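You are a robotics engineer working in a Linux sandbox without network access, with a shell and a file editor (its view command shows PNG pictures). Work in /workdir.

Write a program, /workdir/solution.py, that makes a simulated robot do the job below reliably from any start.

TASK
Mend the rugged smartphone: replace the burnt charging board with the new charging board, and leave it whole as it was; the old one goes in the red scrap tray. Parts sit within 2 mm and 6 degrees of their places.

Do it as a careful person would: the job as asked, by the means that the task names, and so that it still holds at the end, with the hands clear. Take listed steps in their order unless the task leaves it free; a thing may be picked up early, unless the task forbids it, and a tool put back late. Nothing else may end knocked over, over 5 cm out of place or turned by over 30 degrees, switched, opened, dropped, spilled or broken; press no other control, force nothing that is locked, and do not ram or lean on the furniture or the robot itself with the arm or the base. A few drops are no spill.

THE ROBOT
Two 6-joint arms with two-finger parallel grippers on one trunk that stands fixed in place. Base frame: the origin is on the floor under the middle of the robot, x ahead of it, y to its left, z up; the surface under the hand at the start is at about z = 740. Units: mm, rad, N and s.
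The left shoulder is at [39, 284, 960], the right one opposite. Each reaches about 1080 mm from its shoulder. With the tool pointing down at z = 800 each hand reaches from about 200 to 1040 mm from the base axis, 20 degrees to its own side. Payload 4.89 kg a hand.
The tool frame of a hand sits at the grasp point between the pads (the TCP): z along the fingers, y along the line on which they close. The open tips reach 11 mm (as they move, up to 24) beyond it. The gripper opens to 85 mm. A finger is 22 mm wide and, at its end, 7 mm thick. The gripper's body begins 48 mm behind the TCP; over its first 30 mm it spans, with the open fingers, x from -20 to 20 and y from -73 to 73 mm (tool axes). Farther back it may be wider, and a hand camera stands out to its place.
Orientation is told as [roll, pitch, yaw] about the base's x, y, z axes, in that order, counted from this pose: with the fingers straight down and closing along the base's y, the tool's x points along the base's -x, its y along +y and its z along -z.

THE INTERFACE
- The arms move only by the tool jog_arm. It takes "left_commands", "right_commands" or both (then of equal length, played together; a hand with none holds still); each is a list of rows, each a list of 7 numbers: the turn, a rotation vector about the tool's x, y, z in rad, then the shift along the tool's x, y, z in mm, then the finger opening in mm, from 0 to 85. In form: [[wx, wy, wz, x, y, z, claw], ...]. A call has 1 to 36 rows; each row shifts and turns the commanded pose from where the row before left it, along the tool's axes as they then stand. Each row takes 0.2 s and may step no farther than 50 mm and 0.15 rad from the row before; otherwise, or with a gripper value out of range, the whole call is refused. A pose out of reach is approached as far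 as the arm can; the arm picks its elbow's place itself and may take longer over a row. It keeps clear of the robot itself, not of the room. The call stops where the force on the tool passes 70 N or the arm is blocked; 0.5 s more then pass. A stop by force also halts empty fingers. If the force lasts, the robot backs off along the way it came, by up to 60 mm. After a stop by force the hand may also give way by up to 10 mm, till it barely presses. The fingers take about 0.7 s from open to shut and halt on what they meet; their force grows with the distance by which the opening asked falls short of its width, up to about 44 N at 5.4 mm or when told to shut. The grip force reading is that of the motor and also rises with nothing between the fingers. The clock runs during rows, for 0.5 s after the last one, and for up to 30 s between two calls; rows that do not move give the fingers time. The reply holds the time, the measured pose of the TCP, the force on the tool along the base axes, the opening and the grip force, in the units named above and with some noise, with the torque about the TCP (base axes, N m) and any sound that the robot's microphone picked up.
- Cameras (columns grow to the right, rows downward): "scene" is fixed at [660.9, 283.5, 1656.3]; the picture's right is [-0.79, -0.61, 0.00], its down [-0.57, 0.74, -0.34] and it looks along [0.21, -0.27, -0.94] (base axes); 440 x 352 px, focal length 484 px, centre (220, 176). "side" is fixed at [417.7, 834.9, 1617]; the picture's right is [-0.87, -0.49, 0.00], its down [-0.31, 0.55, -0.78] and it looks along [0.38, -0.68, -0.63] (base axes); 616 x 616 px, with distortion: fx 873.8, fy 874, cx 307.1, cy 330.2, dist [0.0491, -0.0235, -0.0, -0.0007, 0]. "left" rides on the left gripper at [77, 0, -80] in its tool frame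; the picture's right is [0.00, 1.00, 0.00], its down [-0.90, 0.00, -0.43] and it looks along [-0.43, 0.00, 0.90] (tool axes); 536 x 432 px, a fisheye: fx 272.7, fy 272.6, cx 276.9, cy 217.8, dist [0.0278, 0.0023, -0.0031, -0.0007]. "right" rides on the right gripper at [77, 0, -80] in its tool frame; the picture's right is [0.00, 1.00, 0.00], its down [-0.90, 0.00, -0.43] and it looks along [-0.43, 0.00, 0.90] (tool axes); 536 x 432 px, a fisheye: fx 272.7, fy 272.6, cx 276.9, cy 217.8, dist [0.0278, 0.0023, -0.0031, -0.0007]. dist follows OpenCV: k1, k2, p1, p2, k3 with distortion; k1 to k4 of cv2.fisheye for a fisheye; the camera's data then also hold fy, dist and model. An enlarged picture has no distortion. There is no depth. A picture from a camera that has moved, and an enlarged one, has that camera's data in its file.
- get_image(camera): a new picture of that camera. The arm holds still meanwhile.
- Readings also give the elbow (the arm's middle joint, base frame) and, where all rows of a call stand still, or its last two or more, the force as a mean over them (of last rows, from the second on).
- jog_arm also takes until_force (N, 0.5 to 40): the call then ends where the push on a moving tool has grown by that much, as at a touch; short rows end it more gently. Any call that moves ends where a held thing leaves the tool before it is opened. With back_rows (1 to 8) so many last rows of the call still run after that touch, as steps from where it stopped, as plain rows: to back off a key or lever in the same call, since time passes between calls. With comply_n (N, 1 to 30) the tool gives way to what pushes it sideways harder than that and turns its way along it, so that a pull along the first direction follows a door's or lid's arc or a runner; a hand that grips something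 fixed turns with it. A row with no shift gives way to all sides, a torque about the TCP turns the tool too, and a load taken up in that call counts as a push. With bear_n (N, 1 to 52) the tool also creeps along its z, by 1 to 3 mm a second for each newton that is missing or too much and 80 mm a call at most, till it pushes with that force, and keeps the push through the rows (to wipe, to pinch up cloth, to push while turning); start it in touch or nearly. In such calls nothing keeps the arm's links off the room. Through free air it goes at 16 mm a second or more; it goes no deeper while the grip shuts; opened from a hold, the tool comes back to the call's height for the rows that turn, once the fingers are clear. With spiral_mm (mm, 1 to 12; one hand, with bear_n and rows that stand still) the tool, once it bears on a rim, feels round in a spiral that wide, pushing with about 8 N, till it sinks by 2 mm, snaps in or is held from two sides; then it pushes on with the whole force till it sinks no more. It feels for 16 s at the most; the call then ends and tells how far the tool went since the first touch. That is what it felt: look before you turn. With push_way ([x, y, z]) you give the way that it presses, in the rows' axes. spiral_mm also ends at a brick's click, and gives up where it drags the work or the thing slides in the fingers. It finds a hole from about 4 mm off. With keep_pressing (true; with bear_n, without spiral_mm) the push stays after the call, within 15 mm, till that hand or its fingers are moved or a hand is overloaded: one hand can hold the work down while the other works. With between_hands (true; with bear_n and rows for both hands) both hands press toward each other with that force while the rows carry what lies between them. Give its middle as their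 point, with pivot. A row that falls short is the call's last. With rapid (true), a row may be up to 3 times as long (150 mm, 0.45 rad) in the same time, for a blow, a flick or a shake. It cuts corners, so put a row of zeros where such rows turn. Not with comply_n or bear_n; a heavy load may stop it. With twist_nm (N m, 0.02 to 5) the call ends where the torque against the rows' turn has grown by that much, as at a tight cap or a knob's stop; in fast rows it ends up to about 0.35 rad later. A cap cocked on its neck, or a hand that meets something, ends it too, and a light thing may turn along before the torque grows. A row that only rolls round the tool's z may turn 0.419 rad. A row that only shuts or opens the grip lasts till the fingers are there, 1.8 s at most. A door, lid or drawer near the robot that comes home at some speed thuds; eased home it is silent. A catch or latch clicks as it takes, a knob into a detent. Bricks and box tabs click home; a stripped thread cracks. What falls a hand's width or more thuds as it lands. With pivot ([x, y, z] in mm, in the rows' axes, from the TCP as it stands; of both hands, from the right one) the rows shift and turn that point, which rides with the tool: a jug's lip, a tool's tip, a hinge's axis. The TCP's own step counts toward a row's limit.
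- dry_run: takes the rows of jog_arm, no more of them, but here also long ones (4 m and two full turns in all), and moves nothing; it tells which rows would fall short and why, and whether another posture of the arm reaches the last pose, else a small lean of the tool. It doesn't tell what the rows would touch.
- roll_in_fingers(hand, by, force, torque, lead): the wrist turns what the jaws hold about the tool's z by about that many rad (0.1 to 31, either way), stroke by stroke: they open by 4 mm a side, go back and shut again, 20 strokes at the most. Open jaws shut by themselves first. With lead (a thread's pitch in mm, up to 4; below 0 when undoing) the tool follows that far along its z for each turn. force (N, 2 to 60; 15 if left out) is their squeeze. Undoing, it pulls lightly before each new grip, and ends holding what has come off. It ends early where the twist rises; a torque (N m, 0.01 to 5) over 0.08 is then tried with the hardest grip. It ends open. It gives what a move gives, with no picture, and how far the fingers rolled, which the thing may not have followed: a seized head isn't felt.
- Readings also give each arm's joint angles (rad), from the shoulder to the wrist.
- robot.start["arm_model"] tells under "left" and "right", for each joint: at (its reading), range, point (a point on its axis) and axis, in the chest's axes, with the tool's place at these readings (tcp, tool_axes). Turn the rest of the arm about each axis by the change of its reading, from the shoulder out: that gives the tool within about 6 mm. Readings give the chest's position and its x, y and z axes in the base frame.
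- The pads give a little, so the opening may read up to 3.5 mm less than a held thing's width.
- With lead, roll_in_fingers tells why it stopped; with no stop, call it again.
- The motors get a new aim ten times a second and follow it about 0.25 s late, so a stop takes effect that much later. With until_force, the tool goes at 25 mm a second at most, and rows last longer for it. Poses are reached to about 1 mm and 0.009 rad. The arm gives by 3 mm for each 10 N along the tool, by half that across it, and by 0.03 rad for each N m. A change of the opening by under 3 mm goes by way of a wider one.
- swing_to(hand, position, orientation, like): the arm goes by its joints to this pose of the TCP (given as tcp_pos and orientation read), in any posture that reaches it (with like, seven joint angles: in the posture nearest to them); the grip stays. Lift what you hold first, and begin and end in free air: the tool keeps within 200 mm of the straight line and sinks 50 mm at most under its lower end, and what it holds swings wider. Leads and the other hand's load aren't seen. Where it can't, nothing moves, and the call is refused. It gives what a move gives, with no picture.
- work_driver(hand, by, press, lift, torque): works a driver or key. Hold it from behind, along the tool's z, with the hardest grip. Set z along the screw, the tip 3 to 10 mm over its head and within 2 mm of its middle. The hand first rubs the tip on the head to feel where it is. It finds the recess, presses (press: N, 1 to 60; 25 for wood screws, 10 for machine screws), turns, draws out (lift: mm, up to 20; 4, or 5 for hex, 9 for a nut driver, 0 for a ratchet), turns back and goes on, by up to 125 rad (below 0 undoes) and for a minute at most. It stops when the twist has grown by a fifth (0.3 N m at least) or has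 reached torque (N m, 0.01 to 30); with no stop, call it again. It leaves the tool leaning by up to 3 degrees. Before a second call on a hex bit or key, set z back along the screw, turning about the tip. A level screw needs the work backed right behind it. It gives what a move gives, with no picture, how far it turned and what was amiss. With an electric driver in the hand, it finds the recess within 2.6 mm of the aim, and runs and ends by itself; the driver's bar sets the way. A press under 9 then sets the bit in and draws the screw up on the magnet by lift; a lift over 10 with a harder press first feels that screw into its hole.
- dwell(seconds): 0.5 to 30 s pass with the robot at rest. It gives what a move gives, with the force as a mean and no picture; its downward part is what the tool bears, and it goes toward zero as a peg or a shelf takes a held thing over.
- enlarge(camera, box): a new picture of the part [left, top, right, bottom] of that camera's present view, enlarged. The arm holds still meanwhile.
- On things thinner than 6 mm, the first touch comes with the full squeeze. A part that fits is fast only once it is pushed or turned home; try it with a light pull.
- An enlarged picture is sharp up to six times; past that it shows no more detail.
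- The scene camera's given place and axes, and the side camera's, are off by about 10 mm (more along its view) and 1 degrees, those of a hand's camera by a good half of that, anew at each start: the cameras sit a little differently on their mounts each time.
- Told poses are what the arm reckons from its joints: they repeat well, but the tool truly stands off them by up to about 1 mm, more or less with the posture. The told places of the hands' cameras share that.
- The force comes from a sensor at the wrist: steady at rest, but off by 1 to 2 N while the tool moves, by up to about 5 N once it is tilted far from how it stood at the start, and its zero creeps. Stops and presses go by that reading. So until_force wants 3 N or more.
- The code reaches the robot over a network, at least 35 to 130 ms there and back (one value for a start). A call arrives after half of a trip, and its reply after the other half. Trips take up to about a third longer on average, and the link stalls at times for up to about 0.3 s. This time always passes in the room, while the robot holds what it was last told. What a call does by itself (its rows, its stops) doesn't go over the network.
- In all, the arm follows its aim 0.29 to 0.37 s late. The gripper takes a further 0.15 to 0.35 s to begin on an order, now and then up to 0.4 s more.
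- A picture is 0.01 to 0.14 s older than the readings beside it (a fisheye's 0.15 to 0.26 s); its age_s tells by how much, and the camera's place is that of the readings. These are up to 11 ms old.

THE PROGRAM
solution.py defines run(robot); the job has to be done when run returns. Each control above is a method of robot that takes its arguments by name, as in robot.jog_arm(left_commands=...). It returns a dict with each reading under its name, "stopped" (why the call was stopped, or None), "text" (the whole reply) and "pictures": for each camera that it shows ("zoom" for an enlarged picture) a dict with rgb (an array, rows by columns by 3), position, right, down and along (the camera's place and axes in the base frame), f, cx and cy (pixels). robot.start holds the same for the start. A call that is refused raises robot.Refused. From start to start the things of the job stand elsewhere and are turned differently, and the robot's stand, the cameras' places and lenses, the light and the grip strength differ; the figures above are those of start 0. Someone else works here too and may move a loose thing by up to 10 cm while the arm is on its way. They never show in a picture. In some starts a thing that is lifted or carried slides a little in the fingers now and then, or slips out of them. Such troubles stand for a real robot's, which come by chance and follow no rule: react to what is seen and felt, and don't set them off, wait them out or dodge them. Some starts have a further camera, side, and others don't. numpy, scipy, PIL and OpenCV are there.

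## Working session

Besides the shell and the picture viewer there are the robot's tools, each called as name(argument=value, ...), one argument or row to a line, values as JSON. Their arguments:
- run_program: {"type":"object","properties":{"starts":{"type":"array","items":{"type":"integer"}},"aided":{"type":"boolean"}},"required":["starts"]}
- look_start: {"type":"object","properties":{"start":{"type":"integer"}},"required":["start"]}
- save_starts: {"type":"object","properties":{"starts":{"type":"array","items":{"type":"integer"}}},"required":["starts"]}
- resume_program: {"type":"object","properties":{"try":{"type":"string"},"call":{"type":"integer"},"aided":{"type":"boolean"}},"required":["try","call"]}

Start 0 reads:
time_s: 0.0
left_tcp_pos: [517.8, 214.5, 1057.2]
left_orientation: [0.0, 0.0, 0.0]
left_force: [0.0, 0.0, 0.0]
left_moment: [0.0, 0.0, 0.0]
left_opening: 85.3
left_gripper_force: 0.1
left_joint angles: [0.152, 0.002, 0.0, 1.789, 1.792, 1.571, 0.15]
left_elbow: [59.9, 412.9, 1385.0]
right_tcp_pos: [572.6, -227.4, 1027.1]
right_orientation: [0.0, 0.0, 0.002]
right_force: [0.0, 0.0, 0.0]
right_moment: [0.0, 0.0, 0.0]
right_opening: 85.3
right_gripper_force: 0.2
right_joint angles: [0.112, 0.131, 0.0, 1.73, 1.862, 1.571, 0.112]
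right_elbow: [114.0, -407.0, 1380.9]
chest position: [0.1, -0.1, 960.2]
chest axes: [[1.0, -0.0002, 0.0], [0.0002, 1.0, 0.0], [0.0, 0.0, 1.0]]
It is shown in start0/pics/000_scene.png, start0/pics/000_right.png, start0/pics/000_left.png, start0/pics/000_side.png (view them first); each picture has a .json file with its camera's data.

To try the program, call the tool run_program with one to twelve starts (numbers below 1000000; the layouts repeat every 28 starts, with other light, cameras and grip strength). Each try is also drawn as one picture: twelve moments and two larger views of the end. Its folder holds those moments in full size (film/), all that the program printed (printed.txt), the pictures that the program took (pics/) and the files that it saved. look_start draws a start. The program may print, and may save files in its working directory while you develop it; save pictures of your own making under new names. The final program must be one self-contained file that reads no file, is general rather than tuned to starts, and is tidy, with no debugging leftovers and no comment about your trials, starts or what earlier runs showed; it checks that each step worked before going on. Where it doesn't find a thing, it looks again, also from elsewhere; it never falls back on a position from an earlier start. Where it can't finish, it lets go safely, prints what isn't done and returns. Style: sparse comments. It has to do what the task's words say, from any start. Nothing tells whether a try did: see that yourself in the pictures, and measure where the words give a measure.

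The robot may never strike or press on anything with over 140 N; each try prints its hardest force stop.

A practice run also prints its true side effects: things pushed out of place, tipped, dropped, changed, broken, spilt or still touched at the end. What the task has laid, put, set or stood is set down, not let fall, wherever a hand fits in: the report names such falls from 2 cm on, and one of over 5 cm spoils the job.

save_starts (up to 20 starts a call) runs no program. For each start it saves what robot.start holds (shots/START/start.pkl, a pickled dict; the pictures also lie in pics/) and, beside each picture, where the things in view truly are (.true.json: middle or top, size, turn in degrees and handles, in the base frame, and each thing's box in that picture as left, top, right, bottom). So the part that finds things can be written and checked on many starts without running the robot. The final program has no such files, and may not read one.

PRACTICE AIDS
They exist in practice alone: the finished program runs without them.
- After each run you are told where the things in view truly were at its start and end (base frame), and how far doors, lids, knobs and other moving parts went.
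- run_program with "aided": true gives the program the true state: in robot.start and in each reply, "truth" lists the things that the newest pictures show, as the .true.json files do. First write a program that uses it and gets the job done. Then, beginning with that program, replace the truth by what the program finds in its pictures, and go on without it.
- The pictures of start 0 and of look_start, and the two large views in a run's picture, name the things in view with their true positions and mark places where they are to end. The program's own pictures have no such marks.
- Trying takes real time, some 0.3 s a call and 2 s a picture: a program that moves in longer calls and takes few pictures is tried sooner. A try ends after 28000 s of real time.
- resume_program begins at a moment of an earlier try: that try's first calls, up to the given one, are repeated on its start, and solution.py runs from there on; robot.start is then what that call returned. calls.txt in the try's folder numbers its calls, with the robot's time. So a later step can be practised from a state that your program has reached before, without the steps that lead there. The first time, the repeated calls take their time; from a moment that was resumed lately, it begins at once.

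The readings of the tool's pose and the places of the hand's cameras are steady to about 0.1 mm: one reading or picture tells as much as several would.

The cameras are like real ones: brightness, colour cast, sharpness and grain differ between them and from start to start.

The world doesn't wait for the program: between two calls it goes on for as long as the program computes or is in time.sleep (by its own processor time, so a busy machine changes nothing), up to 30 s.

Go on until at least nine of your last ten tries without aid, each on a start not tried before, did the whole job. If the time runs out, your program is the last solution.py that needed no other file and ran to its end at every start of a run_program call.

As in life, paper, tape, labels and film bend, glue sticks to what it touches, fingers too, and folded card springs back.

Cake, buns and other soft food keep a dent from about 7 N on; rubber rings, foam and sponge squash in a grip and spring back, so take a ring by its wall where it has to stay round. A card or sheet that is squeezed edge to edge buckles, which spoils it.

```bash
cd /workdir; ls -laR . | head -50; cat start0/pics/*.json; nproc; free -g; python3 -c "import cv2, scipy, numpy; print(cv2.__version__, scipy.__version__, numpy.__version__)"
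```

```text
.:
total 16
drwxr-xr-x  4 agent agent 4096 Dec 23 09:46 .
drwxr-xr-x 22 root  root  4096 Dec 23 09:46 ..
drwxr-xr-x  2 agent agent 4096 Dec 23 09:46 pics
drwxr-xr-x  3 agent agent 4096 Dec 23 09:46 start0

./pics:
total 8
drwxr-xr-x 2 agent agent 4096 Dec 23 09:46 .
drwxr-xr-x 4 agent agent 4096 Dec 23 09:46 ..

./start0:
total 12
drwxr-xr-x 3 agent agent 4096 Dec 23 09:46 .
drwxr-xr-x 4 agent agent 4096 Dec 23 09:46 ..
drwxr-xr-x 2 agent agent 4096 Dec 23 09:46 pics

./start0/pics:
total 1420
drwxr-xr-x 2 agent agent   4096 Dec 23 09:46 .
drwxr-xr-x 3 agent agent   4096 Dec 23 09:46 ..
-rw-r--r-- 1 agent agent    271 Jan  1  1970 000_left.json
-rw-r--r-- 1 agent agent 278505 Jan  1  1970 000_left.png
-rw-r--r-- 1 agent agent    272 Jan  1  1970 000_right.json
-rw-r--r-- 1 agent agent 342984 Jan  1  1970 000_right.png
-rw-r--r-- 1 agent agent    196 Jan  1  1970 000_scene.json
-rw-r--r-- 1 agent agent 273984 Jan  1  1970 000_scene.png
-rw-r--r-- 1 agent agent    274 Jan  1  1970 000_side.json
-rw-r--r-- 1 agent agent 530168 Jan  1  1970 000_side.png
{"position": [440.8, 214.5, 1136.8], "right": [0.0013, 1.0, -0.0016], "down": [0.9028, -0.0005, 0.4301], "along": [0.4301, -0.002, -0.9028], "f": 272.7, "cx": 276.9, "cy": 217.8, "fy": 272.6, "dist": [0.0278, 0.0023, -0.0031, -0.0007], "model": "fisheye", "age_s": 0.183}{"position": [495.7, -226.8, 1105.8], "right": [-0.0003, 1.0, -0.0012], "down": [0.9026, 0.0007, 0.4305], "along": [0.4305, -0.001, -0.9026], "f": 272.7, "cx": 276.9, "cy": 217.8, "fy": 272.6, "dist": [0.0278, 0.0023, -0.0031, -0.0007], "model": "fisheye", "age_s": 0.262}{"position": [660.9, 283.5, 1656.3], "right": [-0.792, -0.6105, 0.0], "down": [-0.5735, 0.7441, -0.3426], "along": [0.2092, -0.2714, -0.9395], "f": 483.6, "cx": 220.0, "cy": 176.0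, "age_s": 0.138}{"position": [417.7, 834.9, 1617.0], "right": [-0.8719, -0.4897, 0.0], "down": [-0.3087, 0.5496, -0.7763], "along": [0.3802, -0.6769, -0.6303], "f": 873.8, "cx": 307.1, "cy": 330.2, "fy": 874.0, "dist": [0.0491, -0.0235, -0.0, -0.0007, 0], "model": "radial", "age_s": 0.134}2
               total        used        free      shared  buff/cache   available
Mem:               3           0           3           0           0           3
Swap:              0           0           0
4.12.0 1.16.1 2.3.5
```

View /workdir/start0/pics/000_scene.png

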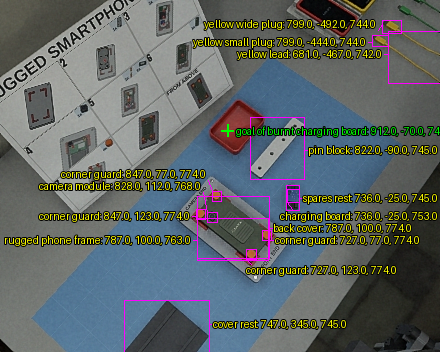

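View /workdir/start0/pics/000_right.png

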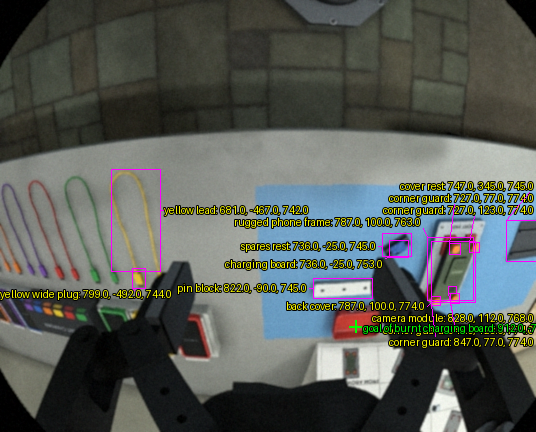

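View /workdir/start0/pics/000_left.png

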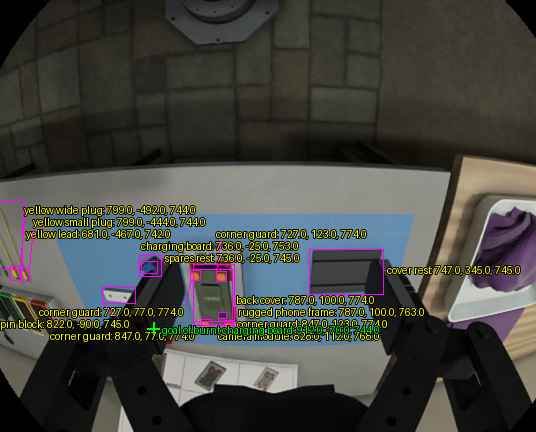

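View /workdir/start0/pics/000_side.png

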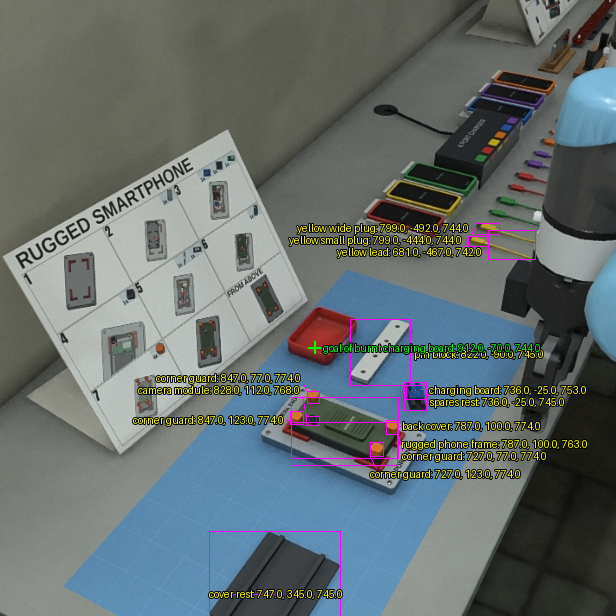

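save_starts(
  starts=[0,1,2,3,4,5,6,7,8,9,10,11,12,13],
)

```text
shots/0: start.pkl, pics/000_scene.true.json, pics/000_right.true.json, pics/000_left.true.json, pics/000_side.true.json
shots/1: start.pkl, pics/000_scene.true.json, pics/000_right.true.json, pics/000_left.true.json, pics/000_side.true.json
shots/2: start.pkl, pics/000_scene.true.json, pics/000_right.true.json, pics/000_left.true.json, pics/000_side.true.json
shots/3: start.pkl, pics/000_scene.true.json, pics/000_right.true.json, pics/000_left.true.json, pics/000_side.true.json
shots/4: start.pkl, pics/000_scene.true.json, pics/000_right.true.json, pics/000_left.true.json, pics/000_side.true.json
shots/5: start.pkl, pics/000_scene.true.json, pics/000_right.true.json, pics/000_left.true.json, pics/000_side.true.json
shots/6: start.pkl, pics/000_scene.true.json, pics/000_right.true.json, pics/000_left.true.json, pics/000_side.true.json
shots/7: start.pkl, pics/000_scene.true.json, pics/000_right.true.json, pics/000_left.true.json, pics/000_side.true.json
shots/8: start.pkl, pics/000_scene.true.json, pics/000_right.true.json, pics/000_left.true.json, pics/000_side.true.json
shots/9: start.pkl, pics/000_scene.true.json, pics/000_right.true.json, pics/000_left.true.json, pics/000_side.true.json
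shots/10: start.pkl, pics/000_scene.true.json, pics/000_right.true.json, pics/000_left.true.json, pics/000_side.true.json
shots/11: start.pkl, pics/000_scene.true.json, pics/000_right.true.json, pics/000_left.true.json, pics/000_side.true.json
shots/12: start.pkl, pics/000_scene.true.json, pics/000_right.true.json, pics/000_left.true.json, pics/000_side.true.json
shots/13: start.pkl, pics/000_scene.true.json, pics/000_right.true.json, pics/000_left.true.json, pics/000_side.true.json
```

```bash
cd /workdir; ls -R shots | head -40; cat shots/0/pics/*scene.true.json; pip list 2>/dev/null
```

```text
shots:
0
1
10
11
12
13
2
3
4
5
6
7
8
9

shots/0:
pics
start.pkl

shots/0/pics:
000_left.json
000_left.png
000_left.true.json
000_right.json
000_right.png
000_right.true.json
000_scene.json
000_scene.png
000_scene.true.json
000_side.json
000_side.png
000_side.true.json

shots/1:
pics
start.pkl

shots/1/pics:
000_left.json
{"time_s": 0.0, "things": [{"name": "charging board", "centre": [736.0, -25.0, 753.0], "size": [26.0, 22.0, 5.0], "yaw": -55.0, "tilt": 0, "foot_top_z": [751.0, 756.0], "box": [287, 189, 299, 202]}, {"name": "back cover", "centre": [787.0, 100.0, 774.0], "size": [62.0, 136.0, 10.0], "yaw": -90.0, "tilt": 0, "foot_top_z": [769.0, 779.0], "box": [197, 196, 269, 258]}, {"name": "rugged phone frame", "centre": [787.0, 100.0, 763.0], "size": [62.0, 136.0, 18.0], "yaw": -90.0, "tilt": 0, "foot_top_z": [754.0, 772.0], "box": [197, 218, 268, 260]}, {"name": "camera module", "centre": [828.0, 112.0, 768.0], "size": [14.0, 14.0, 9.0], "yaw": -90.0, "tilt": 0, "foot_top_z": [763.0, 772.0], "box": [207, 212, 217, 222]}, {"name": "corner guard", "centre": [847.0, 123.0, 774.0], "size": [15.0, 15.0, 15.0], "yaw": -90.0, "tilt": 0, "foot_top_z": [766.0, 781.0], "box": [196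, 209, 205, 219]}, {"name": "corner guard", "centre": [847.0, 77.0, 774.0], "size": [15.0, 15.0, 15.0], "yaw": -90.0, "tilt": 0, "foot_top_z": [766.0, 781.0], "box": [212, 191, 221, 201]}, {"name": "corner guard", "centre": [727.0, 123.0, 774.0], "size": [15.0, 15.0, 15.0], "yaw": -90.0, "tilt": 0, "foot_top_z": [766.0, 781.0], "box": [246, 249, 256, 259]}, {"name": "corner guard", "centre": [727.0, 77.0, 774.0], "size": [15.0, 15.0, 15.0], "yaw": -90.0, "tilt": 0, "foot_top_z": [766.0, 781.0], "box": [262, 230, 271, 240]}, {"name": "red scrap tray", "top": [912.0, -70.0, 744.0], "size": [94.0, 69.0], "yaw": -90.0}, {"name": "spares rest", "centre": [736.0, -25.0, 745.0], "size": [50.0, 24.0, 11.0], "yaw": -55.0, "tilt": 0, "foot_top_z": [740.0, 751.0], "box": [286, 185, 299, 210]}, {"name": "yellow lead", "centre": [681.0, -467.0, 742.0], "corners": [[779.0, -492.0, 744.0], [781.0, -444.0, 744.0], [601.0, -449.0, 742.0], [604.0, -486.0, 742.0]], "top_z": 744.0, "box": [388, 31, 440, 83]}, {"name": "pin block", "centre": [822.0, -90.0, 745.0], "size": [150.0, 30.0, 10.0], "yaw": -90.0, "tilt": 0, "foot_top_z": [740.0, 750.0], "box": [250, 117, 304, 179]}, {"name": "cover rest", "centre": [747.0, 345.0, 745.0], "size": [130.0, 100.0, 11.0], "yaw": -90.0, "tilt": 0, "foot_top_z": [740.0, 751.0], "box": [124, 300, 209, 352]}, {"name": "yellow small plug", "centre": [799.0, -444.0, 744.0], "size": [13.0, 8.0, 38.0], "yaw": -90.0, "tilt": 90, "foot_top_z": [740.0, 748.0], "box": [372, 35, 388, 46]}, {"name": "yellow wide plug", "centre": [799.0, -492.0, 744.0], "size": [16.0, 9.0, 43.0], "yaw": -90.0, "tilt": 90, "foot_top_z": [740.0, 749.0], "box": [382, 20, 401, 33]}]}
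```

save_starts(
  starts=[14,15,16,17,18,19,20,21,22,23,24,25,26,27],
)

```text
shots/14: start.pkl, pics/000_scene.true.json, pics/000_right.true.json, pics/000_left.true.json, pics/000_side.true.json
shots/15: start.pkl, pics/000_scene.true.json, pics/000_right.true.json, pics/000_left.true.json, pics/000_side.true.json
shots/16: start.pkl, pics/000_scene.true.json, pics/000_right.true.json, pics/000_left.true.json, pics/000_side.true.json
shots/17: start.pkl, pics/000_scene.true.json, pics/000_right.true.json, pics/000_left.true.json, pics/000_side.true.json
shots/18: start.pkl, pics/000_scene.true.json, pics/000_right.true.json, pics/000_left.true.json, pics/000_side.true.json
shots/19: start.pkl, pics/000_scene.true.json, pics/000_right.true.json, pics/000_left.true.json, pics/000_side.true.json
shots/20: start.pkl, pics/000_scene.true.json, pics/000_right.true.json, pics/000_left.true.json, pics/000_side.true.json
shots/21: start.pkl, pics/000_scene.true.json, pics/000_right.true.json, pics/000_left.true.json, pics/000_side.true.json
shots/22: start.pkl, pics/000_scene.true.json, pics/000_right.true.json, pics/000_left.true.json, pics/000_side.true.json
shots/23: start.pkl, pics/000_scene.true.json, pics/000_right.true.json, pics/000_left.true.json, pics/000_side.true.json
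shots/24: start.pkl, pics/000_scene.true.json, pics/000_right.true.json, pics/000_left.true.json, pics/000_side.true.json
shots/25: start.pkl, pics/000_scene.true.json, pics/000_right.true.json, pics/000_left.true.json, pics/000_side.true.json
shots/26: start.pkl, pics/000_scene.true.json, pics/000_right.true.json, pics/000_left.true.json, pics/000_side.true.json
shots/27: start.pkl, pics/000_scene.true.json, pics/000_right.true.json, pics/000_left.true.json, pics/000_side.true.json
```

```bash
cd /workdir; python3 -c "
import pickle, json
s=pickle.load(open('shots/0/start.pkl','rb'))
for k,v in s.items():
    if k=='pictures':
        for c,p in v.items(): print(c,{a:(b if a!='rgb' else b.shape) for a,b in p.items()})
    else: print(k,v)
"
python3 - <<'E'
import json,glob,pickle
for i in range(28):
    th={}
    for f in glob.glob(f'/workdir/shots/{i}/pics/*.true.json'):
        for t in json.load(open(f))['things']:
            th[(t['name'],tuple(t.get('centre',t.get('top',[]))))]=t
    try: s=pickle.load(open(f'/workdir/shots/{i}/start.pkl','rb'))
    except: continue
    print(i,list(s['pictures']),s['left_tcp_pos'],s['right_tcp_pos'],s['chest position'] if 'chest position' in s else '')
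    for (n,c),t in sorted(th.items()):
        if n in('charging board','rugged phone frame','red scrap tray','pin block','cover rest','spares rest'): print('    ',n,c,t.get('yaw'),t.get('size'))
    print('    other',sorted(set(n for n,c in th)-{'charging board','rugged phone frame','red scrap tray','pin block','cover rest','spares rest','corner guard','back cover','camera module'}))
E
```

```text
stopped None
text time_s: 0.0
left_tcp_pos: [517.8, 214.5, 1057.2]
left_orientation: [0.0, 0.0, 0.0]
left_force: [0.0, 0.0, 0.0]
left_moment: [0.0, 0.0, 0.0]
left_opening: 85.3
left_gripper_force: 0.1
left_joint angles: [0.152, 0.002, 0.0, 1.789, 1.792, 1.571, 0.15]
left_elbow: [59.9, 412.9, 1385.0]
right_tcp_pos: [572.6, -227.4, 1027.1]
right_orientation: [0.0, 0.0, 0.002]
right_force: [0.0, 0.0, 0.0]
right_moment: [0.0, 0.0, 0.0]
right_opening: 85.3
right_gripper_force: 0.2
right_joint angles: [0.112, 0.131, 0.0, 1.73, 1.862, 1.571, 0.112]
right_elbow: [114.0, -407.0, 1380.9]
chest position: [0.1, -0.1, 960.2]
chest axes: [[1.0, -0.0002, 0.0], [0.0002, 1.0, 0.0], [0.0, 0.0, 1.0]]
time_s 0.0
left_tcp_pos [517.8, 214.5, 1057.2]
left_orientation [0.0, 0.0, 0.0]
left_force [0.0, 0.0, 0.0]
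left_moment [0.0, 0.0, 0.0]
left_opening 85.3
left_gripper_force 0.1
left_joint angles [0.152, 0.002, 0.0, 1.789, 1.792, 1.571, 0.15]
left_elbow [59.9, 412.9, 1385.0]
right_tcp_pos [572.6, -227.4, 1027.1]
right_orientation [0.0, 0.0, 0.002]
right_force [0.0, 0.0, 0.0]
right_moment [0.0, 0.0, 0.0]
right_opening 85.3
right_gripper_force 0.2
right_joint angles [0.112, 0.131, 0.0, 1.73, 1.862, 1.571, 0.112]
right_elbow [114.0, -407.0, 1380.9]
chest position [0.1, -0.1, 960.2]
chest axes [[1.0, -0.0002, 0.0], [0.0002, 1.0, 0.0], [0.0, 0.0, 1.0]]
scene {'position': array([ 660.9,  283.5, 1656.3]), 'right': array([-0.792 , -0.6105,  0.    ]), 'down': array([-0.5735,  0.7441, -0.3426]), 'along': array([ 0.2092, -0.2714, -0.9395]), 'f': 483.6, 'cx': 220.0, 'cy': 176.0, 'age_s': 0.138, 'rgb': (352, 440, 3)}
right {'position': array([ 495.7, -226.8, 1105.8]), 'right': array([-3.0e-04,  1.0e+00, -1.2e-03]), 'down': array([9.026e-01, 7.000e-04, 4.305e-01]), 'along': array([ 0.4305, -0.001 , -0.9026]), 'f': 272.7, 'cx': 276.9, 'cy': 217.8, 'fy': 272.6, 'dist': array([ 0.0278,  0.0023, -0.0031, -0.0007]), 'model': 'fisheye', 'age_s': 0.262, 'rgb': (432, 536, 3)}
left {'position': array([ 440.8,  214.5, 1136.8]), 'right': array([ 0.0013,  1.    , -0.0016]), 'down': array([ 9.028e-01, -5.000e-04,  4.301e-01]), 'along': array([ 0.4301, -0.002 , -0.9028]), 'f': 272.7, 'cx': 276.9, 'cy': 217.8, 'fy': 272.6, 'dist': array([ 0.0278,  0.0023, -0.0031, -0.0007]), 'model': 'fisheye', 'age_s': 0.183, 'rgb': (432, 536, 3)}
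side {'position': array([ 417.7,  834.9, 1617. ]), 'right': array([-0.8719, -0.4897,  0.    ]), 'down': array([-0.3087,  0.5496, -0.7763]), 'along': array([ 0.3802, -0.6769, -0.6303]), 'f': 873.8, 'cx': 307.1, 'cy': 330.2, 'fy': 874.0, 'dist': array([ 0.0491, -0.0235, -0.    , -0.0007,  0.    ]), 'model': 'radial', 'age_s': 0.134, 'rgb': (616, 616, 3)}
arm_model {'left': {'at': [0.15115, 0.00244, 0.0, 1.78949, 1.7921, 1.57045, 0.1508], 'range': [[-2.96706, 2.96706], [-1.65806, 1.95477], [0.0, 0.0], [0.03491, 2.86234], [-1.15192, 4.76475], [-2.96706, 2.96706], [-3.05433, 3.05433]], 'point': [[60.0, 420.0, 0.0], [39.2, 283.6, 0.0], [39.2, 283.6, 0.0], [60.0, 412.9, 425.0], [438.1, 355.3, 339.0], [419.0, 229.8, 339.0], [517.8, 214.7, 239.1]], 'axis': [[0.0, 0.0, -1.0], [0.1505, 0.9886, 0.0], [0.0, 0.0, 0.0], [0.1505, 0.9886, 0.0], [-0.1505, -0.9886, 0.0], [0.9886, -0.1505, 0.0003], [-0.0002, 0.0004, 1.0]], 'slides': [False, False, False, False, False, False, False], 'tcp': [517.9, 214.6, 97.0], 'tool_axes': [[-1.0, 0.0003, -0.0002], [0.0003, 1.0, -0.0004], [0.0002, -0.0004, -1.0]]}, 'right': {'at': [0.1124, 0.13073, 0.0, 1.73049, 1.86174, 1.5708, 0.11118], 'range': [[-2.96706, 2.96706], [-1.65806, 1.95477], [0.0, 0.0], [0.03491, 2.86234], [-1.15192, 4.76475], [-2.96706, 2.96706], [-3.05433, 3.05433]], 'point': [[60.0, -420.0, 0.0], [44.5, -282.9, 0.0], [44.5, -282.9, 0.0], [114.3, -406.8, 421.4], [487.5, -364.7, 309.1], [473.3, -238.5, 309.1], [572.7, -227.3, 209.1]], 'axis': [[0.0, 0.0, 1.0], [-0.1121, 0.9937, 0.0], [0.0, 0.0, 0.0], [-0.1121, 0.9937, 0.0], [0.1121, -0.9937, 0.0], [-0.9937, -0.1121, -0.0005], [0.0005, 0.0001, -1.0]], 'slides': [False, False, False, False, False, False, False], 'tcp': [572.8, -227.3, 67.1], 'tool_axes': [[-1.0, -0.0012, -0.0005], [-0.0012, 1.0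, 0.0001], [0.0005, 0.0001, -1.0]]}}
0 ['scene', 'right', 'left', 'side'] [517.8, 214.5, 1057.2] [572.6, -227.4, 1027.1] [0.1, -0.1, 960.2]
     charging board (736.0, -25.0, 753.0) -55.0 [26.0, 22.0, 5.0]
     cover rest (747.0, 345.0, 745.0) -90.0 [130.0, 100.0, 11.0]
     pin block (822.0, -90.0, 745.0) -90.0 [150.0, 30.0, 10.0]
     red scrap tray (912.0, -70.0, 744.0) -90.0 [94.0, 69.0]
     rugged phone frame (787.0, 100.0, 763.0) -90.0 [62.0, 136.0, 18.0]
     spares rest (736.0, -25.0, 745.0) -55.0 [50.0, 24.0, 11.0]
    other ['yellow lead', 'yellow small plug', 'yellow wide plug']
1 ['scene', 'right', 'left', 'side'] [655.9, 305.1, 1076.0] [588.5, -251.7, 997.5] [-0.1, -0.0, 960.0]
     charging board (706.0, 1.0, 753.0) -82.0 [26.0, 22.0, 5.0]
     cover rest (797.0, 345.0, 745.0) -90.0 [130.0, 100.0, 11.0]
     pin block (872.0, -90.0, 745.0) -90.0 [150.0, 30.0, 10.0]
     red scrap tray (962.0, -70.0, 744.0) -90.0 [94.0, 69.0]
     rugged phone frame (837.0, 100.0, 763.0) -90.0 [62.0, 136.0, 18.0]
     spares rest (706.0, 1.0, 745.0) -82.0 [50.0, 24.0, 11.0]
    other ['yellow lead', 'yellow small plug', 'yellow wide plug']
2 ['scene', 'right', 'left', 'side'] [651.9, 441.8, 1065.1] [553.2, -90.7, 1057.8] [-0.2, -0.0, 959.9]
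     charging board (715.0, 37.0, 753.0) -59.0 [26.0, 22.0, 5.0]
     cover rest (797.0, 395.0, 745.0) -90.0 [130.0, 100.0, 11.0]
     pin block (872.0, -40.0, 745.0) -90.0 [150.0, 30.0, 10.0]
     red scrap tray (962.0, -20.0, 744.0) -90.0 [94.0, 69.0]
     rugged phone frame (837.0, 150.0, 763.0) -90.0 [62.0, 136.0, 18.0]
     spares rest (715.0, 37.0, 745.0) -59.0 [50.0, 24.0, 11.0]
    other []
3 ['scene', 'right', 'left', 'side'] [551.1, 276.7, 1072.0] [641.1, -184.2, 999.2] [-0.0, 0.0, 959.8]
     charging board (775.0, -98.0, 753.0) -127.0 [26.0, 22.0, 5.0]
     cover rest (797.0, 295.0, 745.0) -90.0 [130.0, 100.0, 11.0]
     pin block (872.0, -140.0, 745.0) -90.0 [150.0, 30.0, 10.0]
     red scrap tray (962.0, -120.0, 744.0) -90.0 [94.0, 69.0]
     rugged phone frame (837.0, 50.0, 763.0) -90.0 [62.0, 136.0, 18.0]
     spares rest (775.0, -98.0, 745.0) -127.0 [50.0, 24.0, 11.0]
    other ['scrap tray', 'yellow lead']
4 ['scene', 'right', 'left', 'side'] [552.0, 224.4, 1022.7] [698.5, -279.5, 1007.2] [0.1, 0.0, 960.2]
     charging board (604.0, -20.0, 753.0) -95.0 [26.0, 22.0, 5.0]
     cover rest (747.0, 295.0, 745.0) -90.0 [130.0, 100.0, 11.0]
     pin block (822.0, -140.0, 745.0) -90.0 [150.0, 30.0, 10.0]
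     red scrap tray (723.0, -183.0, 744.0) 23.0 [94.0, 69.0]
     rugged phone frame (787.0, 50.0, 763.0) -90.0 [62.0, 136.0, 18.0]
     spares rest (604.0, -20.0, 745.0) -95.0 [50.0, 24.0, 11.0]
    other ['loan phone', 'scrap tray', 'yellow lead', 'yellow small plug']
5 ['scene', 'right', 'left', 'side'] [635.9, 307.4, 1087.7] [537.5, -159.4, 1012.7] [-0.1, 0.1, 960.0]
     charging board (709.0, 16.0, 753.0) -55.0 [26.0, 22.0, 5.0]
     cover rest (797.0, 345.0, 745.0) -90.0 [130.0, 100.0, 11.0]
     pin block (872.0, -90.0, 745.0) -90.0 [150.0, 30.0, 10.0]
     red scrap tray (962.0, -70.0, 744.0) -90.0 [94.0, 69.0]
     rugged phone frame (837.0, 100.0, 763.0) -90.0 [62.0, 136.0, 18.0]
     spares rest (709.0, 16.0, 745.0) -55.0 [50.0, 24.0, 11.0]
    other []
6 ['scene', 'right', 'left', 'side'] [631.2, 324.7, 1062.4] [648.5, -273.1, 1017.1] [-0.0, -0.1, 960.0]
     charging board (780.0, -72.0, 753.0) -126.0 [26.0, 22.0, 5.0]
     cover rest (797.0, 295.0, 745.0) -90.0 [130.0, 100.0, 11.0]
     pin block (872.0, -140.0, 745.0) -90.0 [150.0, 30.0, 10.0]
     red scrap tray (670.0, -71.0, 744.0) 55.0 [94.0, 69.0]
     rugged phone frame (837.0, 50.0, 763.0) -90.0 [62.0, 136.0, 18.0]
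     spares rest (780.0, -72.0, 745.0) -126.0 [50.0, 24.0, 11.0]
    other ['scrap tray', 'yellow lead', 'yellow small plug', 'yellow wide plug']
7 ['scene', 'right', 'left', 'side'] [585.0, 414.7, 989.7] [658.2, -167.6, 1022.1] [0.0, 0.1, 959.9]
     charging board (760.0, 60.0, 753.0) -91.0 [26.0, 22.0, 5.0]
     cover rest (747.0, 395.0, 745.0) -90.0 [130.0, 100.0, 11.0]
     pin block (822.0, -40.0, 745.0) -90.0 [150.0, 30.0, 10.0]
     red scrap tray (633.0, 151.0, 744.0) 5.0 [94.0, 69.0]
     rugged phone frame (787.0, 150.0, 763.0) -90.0 [62.0, 136.0, 18.0]
     spares rest (760.0, 60.0, 745.0) -91.0 [50.0, 24.0, 11.0]
    other ['loan phone', 'scrap tray', 'yellow lead', 'yellow small plug']
8 ['scene', 'right', 'left', 'side'] [655.2, 343.6, 1071.4] [542.0, -139.1, 1082.6] [-0.1, 0.1, 960.1]
     charging board (727.0, 8.0, 753.0) -87.0 [26.0, 22.0, 5.0]
     cover rest (747.0, 395.0, 745.0) -90.0 [130.0, 100.0, 11.0]
     pin block (822.0, -40.0, 745.0) -90.0 [150.0, 30.0, 10.0]
     red scrap tray (912.0, -20.0, 744.0) -90.0 [94.0, 69.0]
     rugged phone frame (787.0, 150.0, 763.0) -90.0 [62.0, 136.0, 18.0]
     spares rest (727.0, 8.0, 745.0) -87.0 [50.0, 24.0, 11.0]
    other []
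9 ['scene', 'right', 'left', 'side'] [623.1, 413.5, 1001.4] [661.4, -85.2, 992.4] [-0.1, 0.1, 959.8]
     charging board (867.0, 109.0, 753.0) -94.0 [26.0, 22.0, 5.0]
     cover rest (847.0, 445.0, 745.0) -90.0 [130.0, 100.0, 11.0]
     pin block (922.0, 10.0, 745.0) -90.0 [150.0, 30.0, 10.0]
     red scrap tray (723.0, 159.0, 744.0) -96.0 [94.0, 69.0]
     rugged phone frame (887.0, 200.0, 763.0) -90.0 [62.0, 136.0, 18.0]
     spares rest (867.0, 109.0, 745.0) -94.0 [50.0, 24.0, 11.0]
    other ['scrap tray', 'yellow lead', 'yellow small plug']
10 ['scene', 'right', 'left', 'side'] [637.5, 310.0, 987.4] [516.8, -217.0, 1066.3] [-0.2, 0.0, 960.1]
     charging board (657.0, 33.0, 753.0) -66.0 [26.0, 22.0, 5.0]
     cover rest (797.0, 345.0, 745.0) -90.0 [130.0, 100.0, 11.0]
     red scrap tray (962.0, -70.0, 744.0) -90.0 [94.0, 69.0]
     rugged phone frame (837.0, 100.0, 763.0) -90.0 [62.0, 136.0, 18.0]
     spares rest (657.0, 33.0, 745.0) -66.0 [50.0, 24.0, 11.0]
    other []
11 ['scene', 'right', 'left', 'side'] [609.2, 338.3, 1083.3] [545.7, -127.4, 1081.3] [-0.1, -0.1, 959.8]
     charging board (746.0, -70.0, 753.0) -52.0 [26.0, 22.0, 5.0]
     cover rest (747.0, 345.0, 745.0) -90.0 [130.0, 100.0, 11.0]
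     pin block (822.0, -90.0, 745.0) -90.0 [150.0, 30.0, 10.0]
     red scrap tray (912.0, -70.0, 744.0) -90.0 [94.0, 69.0]
     rugged phone frame (787.0, 100.0, 763.0) -90.0 [62.0, 136.0, 18.0]
     spares rest (746.0, -70.0, 745.0) -52.0 [50.0, 24.0, 11.0]
    other []
12 ['scene', 'right', 'left', 'side'] [645.7, 294.7, 1049.5] [587.8, -255.9, 1072.5] [0.0, 0.1, 960.1]
     charging board (728.0, -101.0, 753.0) -96.0 [26.0, 22.0, 5.0]
     cover rest (797.0, 295.0, 745.0) -90.0 [130.0, 100.0, 11.0]
     pin block (872.0, -140.0, 745.0) -90.0 [150.0, 30.0, 10.0]
     red scrap tray (962.0, -120.0, 744.0) -90.0 [94.0, 69.0]
     rugged phone frame (837.0, 50.0, 763.0) -90.0 [62.0, 136.0, 18.0]
     spares rest (728.0, -101.0, 745.0) -96.0 [50.0, 24.0, 11.0]
    other ['yellow lead']
13 ['scene', 'right', 'left', 'side'] [558.4, 240.6, 1060.6] [672.9, -263.9, 1070.6] [0.0, -0.1, 959.8]
     charging board (694.0, -9.0, 753.0) -53.0 [26.0, 22.0, 5.0]
     cover rest (797.0, 345.0, 745.0) -90.0 [130.0, 100.0, 11.0]
     pin block (872.0, -90.0, 745.0) -90.0 [150.0, 30.0, 10.0]
     red scrap tray (962.0, -70.0, 744.0) -90.0 [94.0, 69.0]
     rugged phone frame (837.0, 100.0, 763.0) -90.0 [62.0, 136.0, 18.0]
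     spares rest (694.0, -9.0, 745.0) -53.0 [50.0, 24.0, 11.0]
    other ['loan phone', 'yellow lead', 'yellow small plug', 'yellow wide plug']
14 ['scene', 'right', 'left', 'side'] [669.4, 296.0, 1053.0] [665.7, -263.3, 1052.5] [-0.2, -0.1, 960.1]
     charging board (799.0, -73.0, 753.0) -66.0 [26.0, 22.0, 5.0]
     cover rest (797.0, 345.0, 745.0) -90.0 [130.0, 100.0, 11.0]
     pin block (872.0, -90.0, 745.0) -90.0 [150.0, 30.0, 10.0]
     red scrap tray (962.0, -70.0, 744.0) -90.0 [94.0, 69.0]
     rugged phone frame (837.0, 100.0, 763.0) -90.0 [62.0, 136.0, 18.0]
     spares rest (799.0, -73.0, 745.0) -66.0 [50.0, 24.0, 11.0]
    other ['loan phone', 'yellow lead', 'yellow small plug', 'yellow wide plug']
15 ['scene', 'right', 'left', 'side'] [562.9, 374.7, 999.2] [526.5, -191.1, 1040.8] [-0.1, 0.0, 960.1]
     charging board (616.0, -2.0, 753.0) -56.0 [26.0, 22.0, 5.0]
     cover rest (747.0, 345.0, 745.0) -90.0 [130.0, 100.0, 11.0]
     pin block (822.0, -90.0, 745.0) -90.0 [150.0, 30.0, 10.0]
     red scrap tray (912.0, -70.0, 744.0) -90.0 [94.0, 69.0]
     rugged phone frame (787.0, 100.0, 763.0) -90.0 [62.0, 136.0, 18.0]
     spares rest (616.0, -2.0, 745.0) -56.0 [50.0, 24.0, 11.0]
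    other ['yellow lead']
16 ['scene', 'right', 'left', 'side'] [532.9, 266.7, 1077.5] [573.0, -232.0, 1052.1] [-0.1, -0.1, 960.1]
     charging board (729.0, -54.0, 753.0) -84.0 [26.0, 22.0, 5.0]
     cover rest (797.0, 345.0, 745.0) -90.0 [130.0, 100.0, 11.0]
     red scrap tray (962.0, -70.0, 744.0) -90.0 [94.0, 69.0]
     rugged phone frame (837.0, 100.0, 763.0) -90.0 [62.0, 136.0, 18.0]
     spares rest (729.0, -54.0, 745.0) -84.0 [50.0, 24.0, 11.0]
    other ['yellow lead']
17 ['scene', 'right', 'left', 'side'] [586.0, 318.6, 1085.3] [634.1, -133.3, 1030.1] [0.0, 0.1, 960.0]
     charging board (715.0, -2.0, 753.0) -112.0 [26.0, 22.0, 5.0]
     cover rest (747.0, 395.0, 745.0) -90.0 [130.0, 100.0, 11.0]
     pin block (822.0, -40.0, 745.0) -90.0 [150.0, 30.0, 10.0]
     red scrap tray (912.0, -20.0, 744.0) -90.0 [94.0, 69.0]
     rugged phone frame (787.0, 150.0, 763.0) -90.0 [62.0, 136.0, 18.0]
     spares rest (715.0, -2.0, 745.0) -112.0 [50.0, 24.0, 11.0]
    other ['loan phone', 'scrap tray', 'yellow lead', 'yellow small plug']
18 ['scene', 'right', 'left', 'side'] [586.2, 343.7, 1046.9] [536.8, -161.8, 1031.0] [-0.1, -0.0, 960.0]
     charging board (604.0, -9.0, 753.0) -74.0 [26.0, 22.0, 5.0]
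     cover rest (697.0, 345.0, 745.0) -90.0 [130.0, 100.0, 11.0]
     pin block (772.0, -90.0, 745.0) -90.0 [150.0, 30.0, 10.0]
     red scrap tray (862.0, -70.0, 744.0) -90.0 [94.0, 69.0]
     rugged phone frame (737.0, 100.0, 763.0) -90.0 [62.0, 136.0, 18.0]
     spares rest (604.0, -9.0, 745.0) -74.0 [50.0, 24.0, 11.0]
    other ['scrap tray', 'yellow lead']
19 ['scene', 'right', 'left', 'side'] [564.3, 271.2, 1004.6] [647.2, -159.4, 1016.4] [-0.1, -0.1, 960.0]
     charging board (649.0, 1.0, 753.0) -91.0 [26.0, 22.0, 5.0]
     cover rest (747.0, 345.0, 745.0) -90.0 [130.0, 100.0, 11.0]
     pin block (822.0, -90.0, 745.0) -90.0 [150.0, 30.0, 10.0]
     red scrap tray (912.0, -70.0, 744.0) -90.0 [94.0, 69.0]
     rugged phone frame (787.0, 100.0, 763.0) -90.0 [62.0, 136.0, 18.0]
     spares rest (649.0, 1.0, 745.0) -91.0 [50.0, 24.0, 11.0]
    other ['loan phone', 'scrap tray', 'yellow lead', 'yellow small plug']
20 ['scene', 'right', 'left', 'side'] [644.6, 481.4, 1069.3] [553.7, -87.2, 1083.4] [0.2, 0.2, 960.0]
     charging board (639.0, 66.0, 753.0) -83.0 [26.0, 22.0, 5.0]
     cover rest (747.0, 395.0, 745.0) -90.0 [130.0, 100.0, 11.0]
     pin block (822.0, -40.0, 745.0) -90.0 [150.0, 30.0, 10.0]
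     red scrap tray (912.0, -20.0, 744.0) -90.0 [94.0, 69.0]
     rugged phone frame (787.0, 150.0, 763.0) -90.0 [62.0, 136.0, 18.0]
     spares rest (639.0, 66.0, 745.0) -83.0 [50.0, 24.0, 11.0]
    other ['purple shorts']
21 ['scene', 'right', 'left', 'side'] [520.4, 291.7, 1057.3] [539.6, -151.7, 1006.5] [-0.1, -0.1, 959.9]
     charging board (689.0, 102.0, 753.0) -78.0 [26.0, 22.0, 5.0]
     cover rest (797.0, 445.0, 745.0) -90.0 [130.0, 100.0, 11.0]
     red scrap tray (962.0, 30.0, 744.0) -90.0 [94.0, 69.0]
     rugged phone frame (837.0, 200.0, 763.0) -90.0 [62.0, 136.0, 18.0]
     spares rest (689.0, 102.0, 745.0) -78.0 [50.0, 24.0, 11.0]
    other ['yellow lead']
22 ['scene', 'right', 'left', 'side'] [630.3, 352.7, 986.3] [532.2, -175.7, 1041.9] [0.1, 0.0, 960.0]
     charging board (807.0, 16.0, 753.0) -92.0 [26.0, 22.0, 5.0]
     cover rest (797.0, 345.0, 745.0) -90.0 [130.0, 100.0, 11.0]
     red scrap tray (962.0, -70.0, 744.0) -90.0 [94.0, 69.0]
     rugged phone frame (837.0, 100.0, 763.0) -90.0 [62.0, 136.0, 18.0]
     spares rest (807.0, 16.0, 745.0) -92.0 [50.0, 24.0, 11.0]
    other []
23 ['scene', 'right', 'left', 'side'] [528.9, 327.0, 1055.9] [638.3, -189.7, 1085.2] [0.0, 0.1, 960.1]
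     charging board (719.0, 0.0, 753.0) -84.0 [26.0, 22.0, 5.0]
     cover rest (797.0, 345.0, 745.0) -90.0 [130.0, 100.0, 11.0]
     pin block (872.0, -90.0, 745.0) -90.0 [150.0, 30.0, 10.0]
     red scrap tray (962.0, -70.0, 744.0) -90.0 [94.0, 69.0]
     rugged phone frame (837.0, 100.0, 763.0) -90.0 [62.0, 136.0, 18.0]
     spares rest (719.0, 0.0, 745.0) -84.0 [50.0, 24.0, 11.0]
    other []
24 ['scene', 'right', 'left', 'side'] [520.8, 291.3, 1024.5] [543.9, -136.0, 1081.2] [-0.1, 0.1, 960.0]
     charging board (677.0, 26.0, 753.0) -67.0 [26.0, 22.0, 5.0]
     cover rest (747.0, 345.0, 745.0) -90.0 [130.0, 100.0, 11.0]
     pin block (822.0, -90.0, 745.0) -90.0 [150.0, 30.0, 10.0]
     red scrap tray (912.0, -70.0, 744.0) -90.0 [94.0, 69.0]
     rugged phone frame (787.0, 100.0, 763.0) -90.0 [62.0, 136.0, 18.0]
     spares rest (677.0, 26.0, 745.0) -67.0 [50.0, 24.0, 11.0]
    other []
25 ['scene', 'right', 'left', 'side'] [681.1, 291.1, 1051.7] [674.3, -380.9, 1038.0] [0.0, 0.0, 959.9]
     charging board (592.0, -31.0, 753.0) -64.0 [26.0, 22.0, 5.0]
     cover rest (747.0, 245.0, 745.0) -90.0 [130.0, 100.0, 11.0]
     pin block (822.0, -190.0, 745.0) -90.0 [150.0, 30.0, 10.0]
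     red scrap tray (912.0, -170.0, 744.0) -90.0 [94.0, 69.0]
     rugged phone frame (787.0, 0.0, 763.0) -90.0 [62.0, 136.0, 18.0]
    other ['green small plug', 'loan phone', 'yellow lead', 'yellow small plug', 'yellow wide plug']
26 ['scene', 'right', 'left', 'side'] [507.1, 238.6, 1088.8] [517.9, -213.9, 1058.0] [0.1, 0.0, 959.8]
     charging board (716.0, -40.0, 753.0) -97.0 [26.0, 22.0, 5.0]
     red scrap tray (962.0, -70.0, 744.0) -90.0 [94.0, 69.0]
     rugged phone frame (837.0, 100.0, 763.0) -90.0 [62.0, 136.0, 18.0]
     spares rest (716.0, -40.0, 745.0) -97.0 [50.0, 24.0, 11.0]
    other []
27 ['scene', 'right', 'left', 'side'] [682.5, 264.1, 1059.8] [583.7, -267.4, 991.5] [0.0, 0.1, 960.1]
     charging board (655.0, -109.0, 753.0) -63.0 [26.0, 22.0, 5.0]
     cover rest (747.0, 295.0, 745.0) -90.0 [130.0, 100.0, 11.0]
     pin block (822.0, -140.0, 745.0) -90.0 [150.0, 30.0, 10.0]
     red scrap tray (912.0, -120.0, 744.0) -90.0 [94.0, 69.0]
     rugged phone frame (787.0, 50.0, 763.0) -90.0 [62.0, 136.0, 18.0]
     spares rest (655.0, -109.0, 745.0) -63.0 [50.0, 24.0, 11.0]
    other ['scrap tray', 'yellow lead', 'yellow small plug', 'yellow wide plug']
```

```bash
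mkdir -p /workdir/dev; cd /workdir; cat > dev/base.py <<'E'
import math
import numpy as np
import cv2
from scipy.spatial.transform import Rotation as Rot

R0 = np.diag([-1.0, 1.0, -1.0])


def rot_of(rpy):
    return Rot.from_euler('xyz', rpy).as_matrix() @ R0


def down(yaw, pitch=0.0):
    return Rot.from_euler('z', yaw).as_matrix() @ Rot.from_euler('y', pitch).as_matrix() @ R0


class Arm:
    def __init__(self, robot, side):
        self.robot, self.side = robot, side
        self.take(robot.start)
        self.claw = min(85.0, self.opening)
        self.cp, self.cR = self.p.copy(), self.R.copy()

    def take(self, r):
        s = self.side
        self.last = r
        self.p = np.array(r[s + '_tcp_pos'], float)
        self.R = rot_of(r[s + '_orientation'])
        self.force = np.array(r[s + '_force'], float)
        self.opening = r[s + '_opening']
        return r

    def rows_to(self, p, R=None, claw=None, step=45.0, turn=0.14, start=None):
        p0, Ra = start if start is not None else (self.p, self.R)
        R = Ra if R is None else R
        claw = self.claw if claw is None else claw
        w = Rot.from_matrix(Ra.T @ R).as_rotvec()
        d = np.asarray(p, float) - p0
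        n = max(1, math.ceil(np.linalg.norm(d) / step), math.ceil(np.linalg.norm(w) / turn))
        rows, Rc = [], Ra
        for i in range(n):
            rows.append([*(w / n), *(Rc.T @ d / n), claw])
            Rc = Rc @ Rot.from_rotvec(w / n).as_matrix()
        return [[float(v) for v in r] for r in rows]

    def jog(self, rows, **kw):
        r = self.robot.jog_arm(**{self.side + '_commands': rows}, **kw)
        self.claw = rows[-1][6]
        return self.take(r)

    def move(self, p, R=None, claw=None, step=45.0, **kw):
        rows = self.rows_to(p, R, claw, step)
        for i in range(0, len(rows), 36):
            r = self.jog(rows[i:i + 36], **kw)
        return r
E
cat > dev/e1.py <<'E'

def run(robot):
    L, Rr = Arm(robot, 'left'), Arm(robot, 'right')
    r = robot.enlarge(camera='side', box=[0, 130, 310, 460])
    print(r['text']); print({k: v for k, v in r['pictures']['zoom'].items() if k != 'rgb'}, r['pictures']['zoom']['rgb'].shape)
    r = robot.enlarge(camera='side', box=[250, 360, 440, 510])
    r = L.move([790, 100, 900], down(0))
    print(r['text'], list(r['pictures']))
    r = robot.get_image(camera='left')
    r = robot.enlarge(camera='left', box=[180, 60, 380, 260])
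    print(r['text']); print({k: v for k, v in r['pictures']['zoom'].items() if k != 'rgb'}, r['pictures']['zoom']['rgb'].shape)
    r = L.move([850, 100, 1000], down(0, -0.6))
    print(r['text'])
    r = robot.get_image(camera='left')
E
cat dev/base.py dev/e1.py > solution.py
```

```text
(no output)
```

run_program(
  starts=[0],
  aided=true,
)

```text
start 0: the program ran to its end; ended at 5 s after 7 calls; force stops 0; side effects: none; picture: runs/003_start0/film.png
truly, at the start (base frame, mm): charging board middle [736.0, -25.0, 753.0], turned -55.0 degrees; back cover middle [787.0, 100.0, 774.0], turned -90.0 degrees; rugged phone frame middle [787.0, 100.0, 763.0], turned -90.0 degrees; camera module middle [828.0, 112.0, 768.0], turned -90.0 degrees; corner guard middle [847.0, 123.0, 774.0], turned -90.0 degrees; corner guard middle [847.0, 77.0, 774.0], turned -90.0 degrees; corner guard middle [727.0, 123.0, 774.0], turned -90.0 degrees; corner guard middle [727.0, 77.0, 774.0], turned -90.0 degrees; red scrap tray top [912.0, -70.0, 744.0], turned -90.0 degrees; spares rest middle [736.0, -25.0, 745.0], turned -55.0 degrees; yellow lead middle [681.0, -467.0, 742.0]; pin block middle [822.0, -90.0, 745.0], turned -90.0 degrees; cover rest middle [747.0, 345.0, 745.0], turned -90.0 degrees; yellow small plug middle [799.0, -444.0, 744.0], turned -90.0 degrees; yellow wide plug middle [799.0, -492.0, 744.0], turned -90.0 degrees
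truly, at the end (base frame, mm): charging board middle [736.0, -25.0, 753.0], turned -55.0 degrees; back cover middle [787.0, 100.0, 774.0], turned -90.0 degrees; rugged phone frame middle [787.0, 100.0, 763.0], turned -90.0 degrees; main board middle [826.0, 100.0, 761.0], turned -90.0 degrees; camera module middle [828.0, 112.0, 768.0], turned -90.0 degrees; corner guard middle [847.0, 123.0, 774.0], turned -90.0 degrees; corner guard middle [847.0, 77.0, 774.0], turned -90.0 degrees; corner guard middle [727.0, 123.0, 774.0], turned -90.0 degrees; corner guard middle [727.0, 77.0, 774.0], turned -90.0 degrees; red scrap tray top [912.0, -70.0, 744.0], turned -90.0 degrees; spares rest middle [736.0, -25.0, 745.0], turned -55.0 degrees; leaflet middle [1104.0, 49.0, 873.0], turned -98.0 degrees; scrap tray middle [912.0, -70.0, 752.0], turned -90.0 degrees; pin block middle [822.0, -90.0, 745.0], turned -90.0 degrees; cover rest middle [747.0, 345.0, 745.0], turned -90.0 degrees; yellow lead middle [681.0, -467.0, 742.0]
1.87 times; it has an f, cx and cy of its own
{'position': array([ 417.7,  834.9, 1617. ]), 'right': array([-0.8719, -0.4897,  0.    ]), 'down': array([-0.3087,  0.5496, -0.7763]), 'along': array([ 0.3802, -0.6769, -0.6303]), 'f': 1634.6, 'cx': 590.6, 'cy': 373.4, 'age_s': 0.107} (616, 616, 3)
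time_s: 2.8
left_tcp_pos: [789.5, 100.1, 899.2]
left_orientation: [0.002, 0.003, 0.0]
left_force: [0.4, 0.3, -0.1]
left_moment: [-0.08, 0.04, 0.0]
left_opening: 85.3
left_gripper_force: 0.0
left_joint angles: [0.244, 0.815, 0.0, 1.038, 1.85, 1.571, 0.243]
left_elbow: [359.1, 338.1, 1251.0]
right_tcp_pos: [572.7, -227.5, 1027.1]
right_orientation: [0.0, 0.0, 0.002]
right_force: [0.0, -0.2, 0.2]
right_moment: [0.03, 0.0, 0.0]
right_opening: 85.3
right_gripper_force: 0.0
right_joint angles: [0.112, 0.131, 0.0, 1.731, 1.862, 1.571, 0.112]
right_elbow: [114.0, -407.0, 1380.9]
left joints allow a turn about the tool's z of: [3.316, -2.793]
chest position: [0.2, -0.2, 960.2]
chest axes: [[1.0, -0.0001, -0.0001], [0.0001, 1.0, 0.0001], [0.0001, -0.0001, 1.0]] []
2.29 times; it has an f, cx and cy of its own
{'position': array([712.6, 100.3, 979.5]), 'right': array([ 0.0013,  1.    , -0.0013]), 'down': array([ 9.031e-01, -6.000e-04,  4.295e-01]), 'along': array([ 0.4295, -0.0018, -0.9031]), 'f': 623.9, 'cx': 258.6, 'cy': 429.2, 'age_s': 0.174} (536, 536, 3)
time_s: 4.9
left_tcp_pos: [849.6, 100.1, 1000.8]
left_orientation: [-0.003, -0.602, 0.0]
left_force: [-0.5, 1.1, 1.1]
left_moment: [-0.14, 0.07, -0.18]
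left_opening: 85.3
left_gripper_force: 0.1
left_joint angles: [0.269, 0.679, 0.0, 1.274, 2.538, 1.717, 0.223]
left_elbow: [314.9, 341.9, 1291.0]
right_tcp_pos: [572.6, -227.4, 1027.2]
right_orientation: [0.0, 0.0, 0.002]
right_force: [-0.2, 0.2, 0.1]
right_moment: [-0.02, -0.03, 0.0]
right_opening: 85.3
right_gripper_force: 0.1
right_joint angles: [0.112, 0.131, 0.0, 1.731, 1.862, 1.571, 0.112]
right_elbow: [114.0, -407.0, 1380.9]
left joints allow a turn about the tool's z of: [3.142, -2.793]
chest position: [-0.0, -0.1, 960.2]
chest axes: [[1.0, 0.0, 0.0001], [0.0, 1.0, 0.0], [-0.0001, 0.0, 1.0]]
```

```bash
cd /workdir; ls -R runs/003_start0; cat runs/003_start0/calls.txt
```

```text
runs/003_start0:
calls.txt
film
film.png
pics
printed.txt
solution.py

runs/003_start0/film:
00_0s.png
01_0s.png
02_0s.png
03_5s.png
04_5s.png
05_5s.png
06_5s.png
07_5s.png
08_5s.png
09_5s.png
10_5s.png
11_5s.png

runs/003_start0/pics:
000_left.json
000_left.png
000_right.json
000_right.png
000_scene.json
000_scene.png
000_side.json
000_side.png
001_zoom.json
001_zoom.png
002_zoom.json
002_zoom.png
004_left.json
004_left.png
005_zoom.json
005_zoom.png
007_left.json
007_left.png
1 0.1 s enlarge
2 0.3 s enlarge
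3 2.8 s jog_arm
4 2.9 s get_image
5 3.1 s enlarge
6 4.9 s jog_arm
7 5.0 s get_image
```

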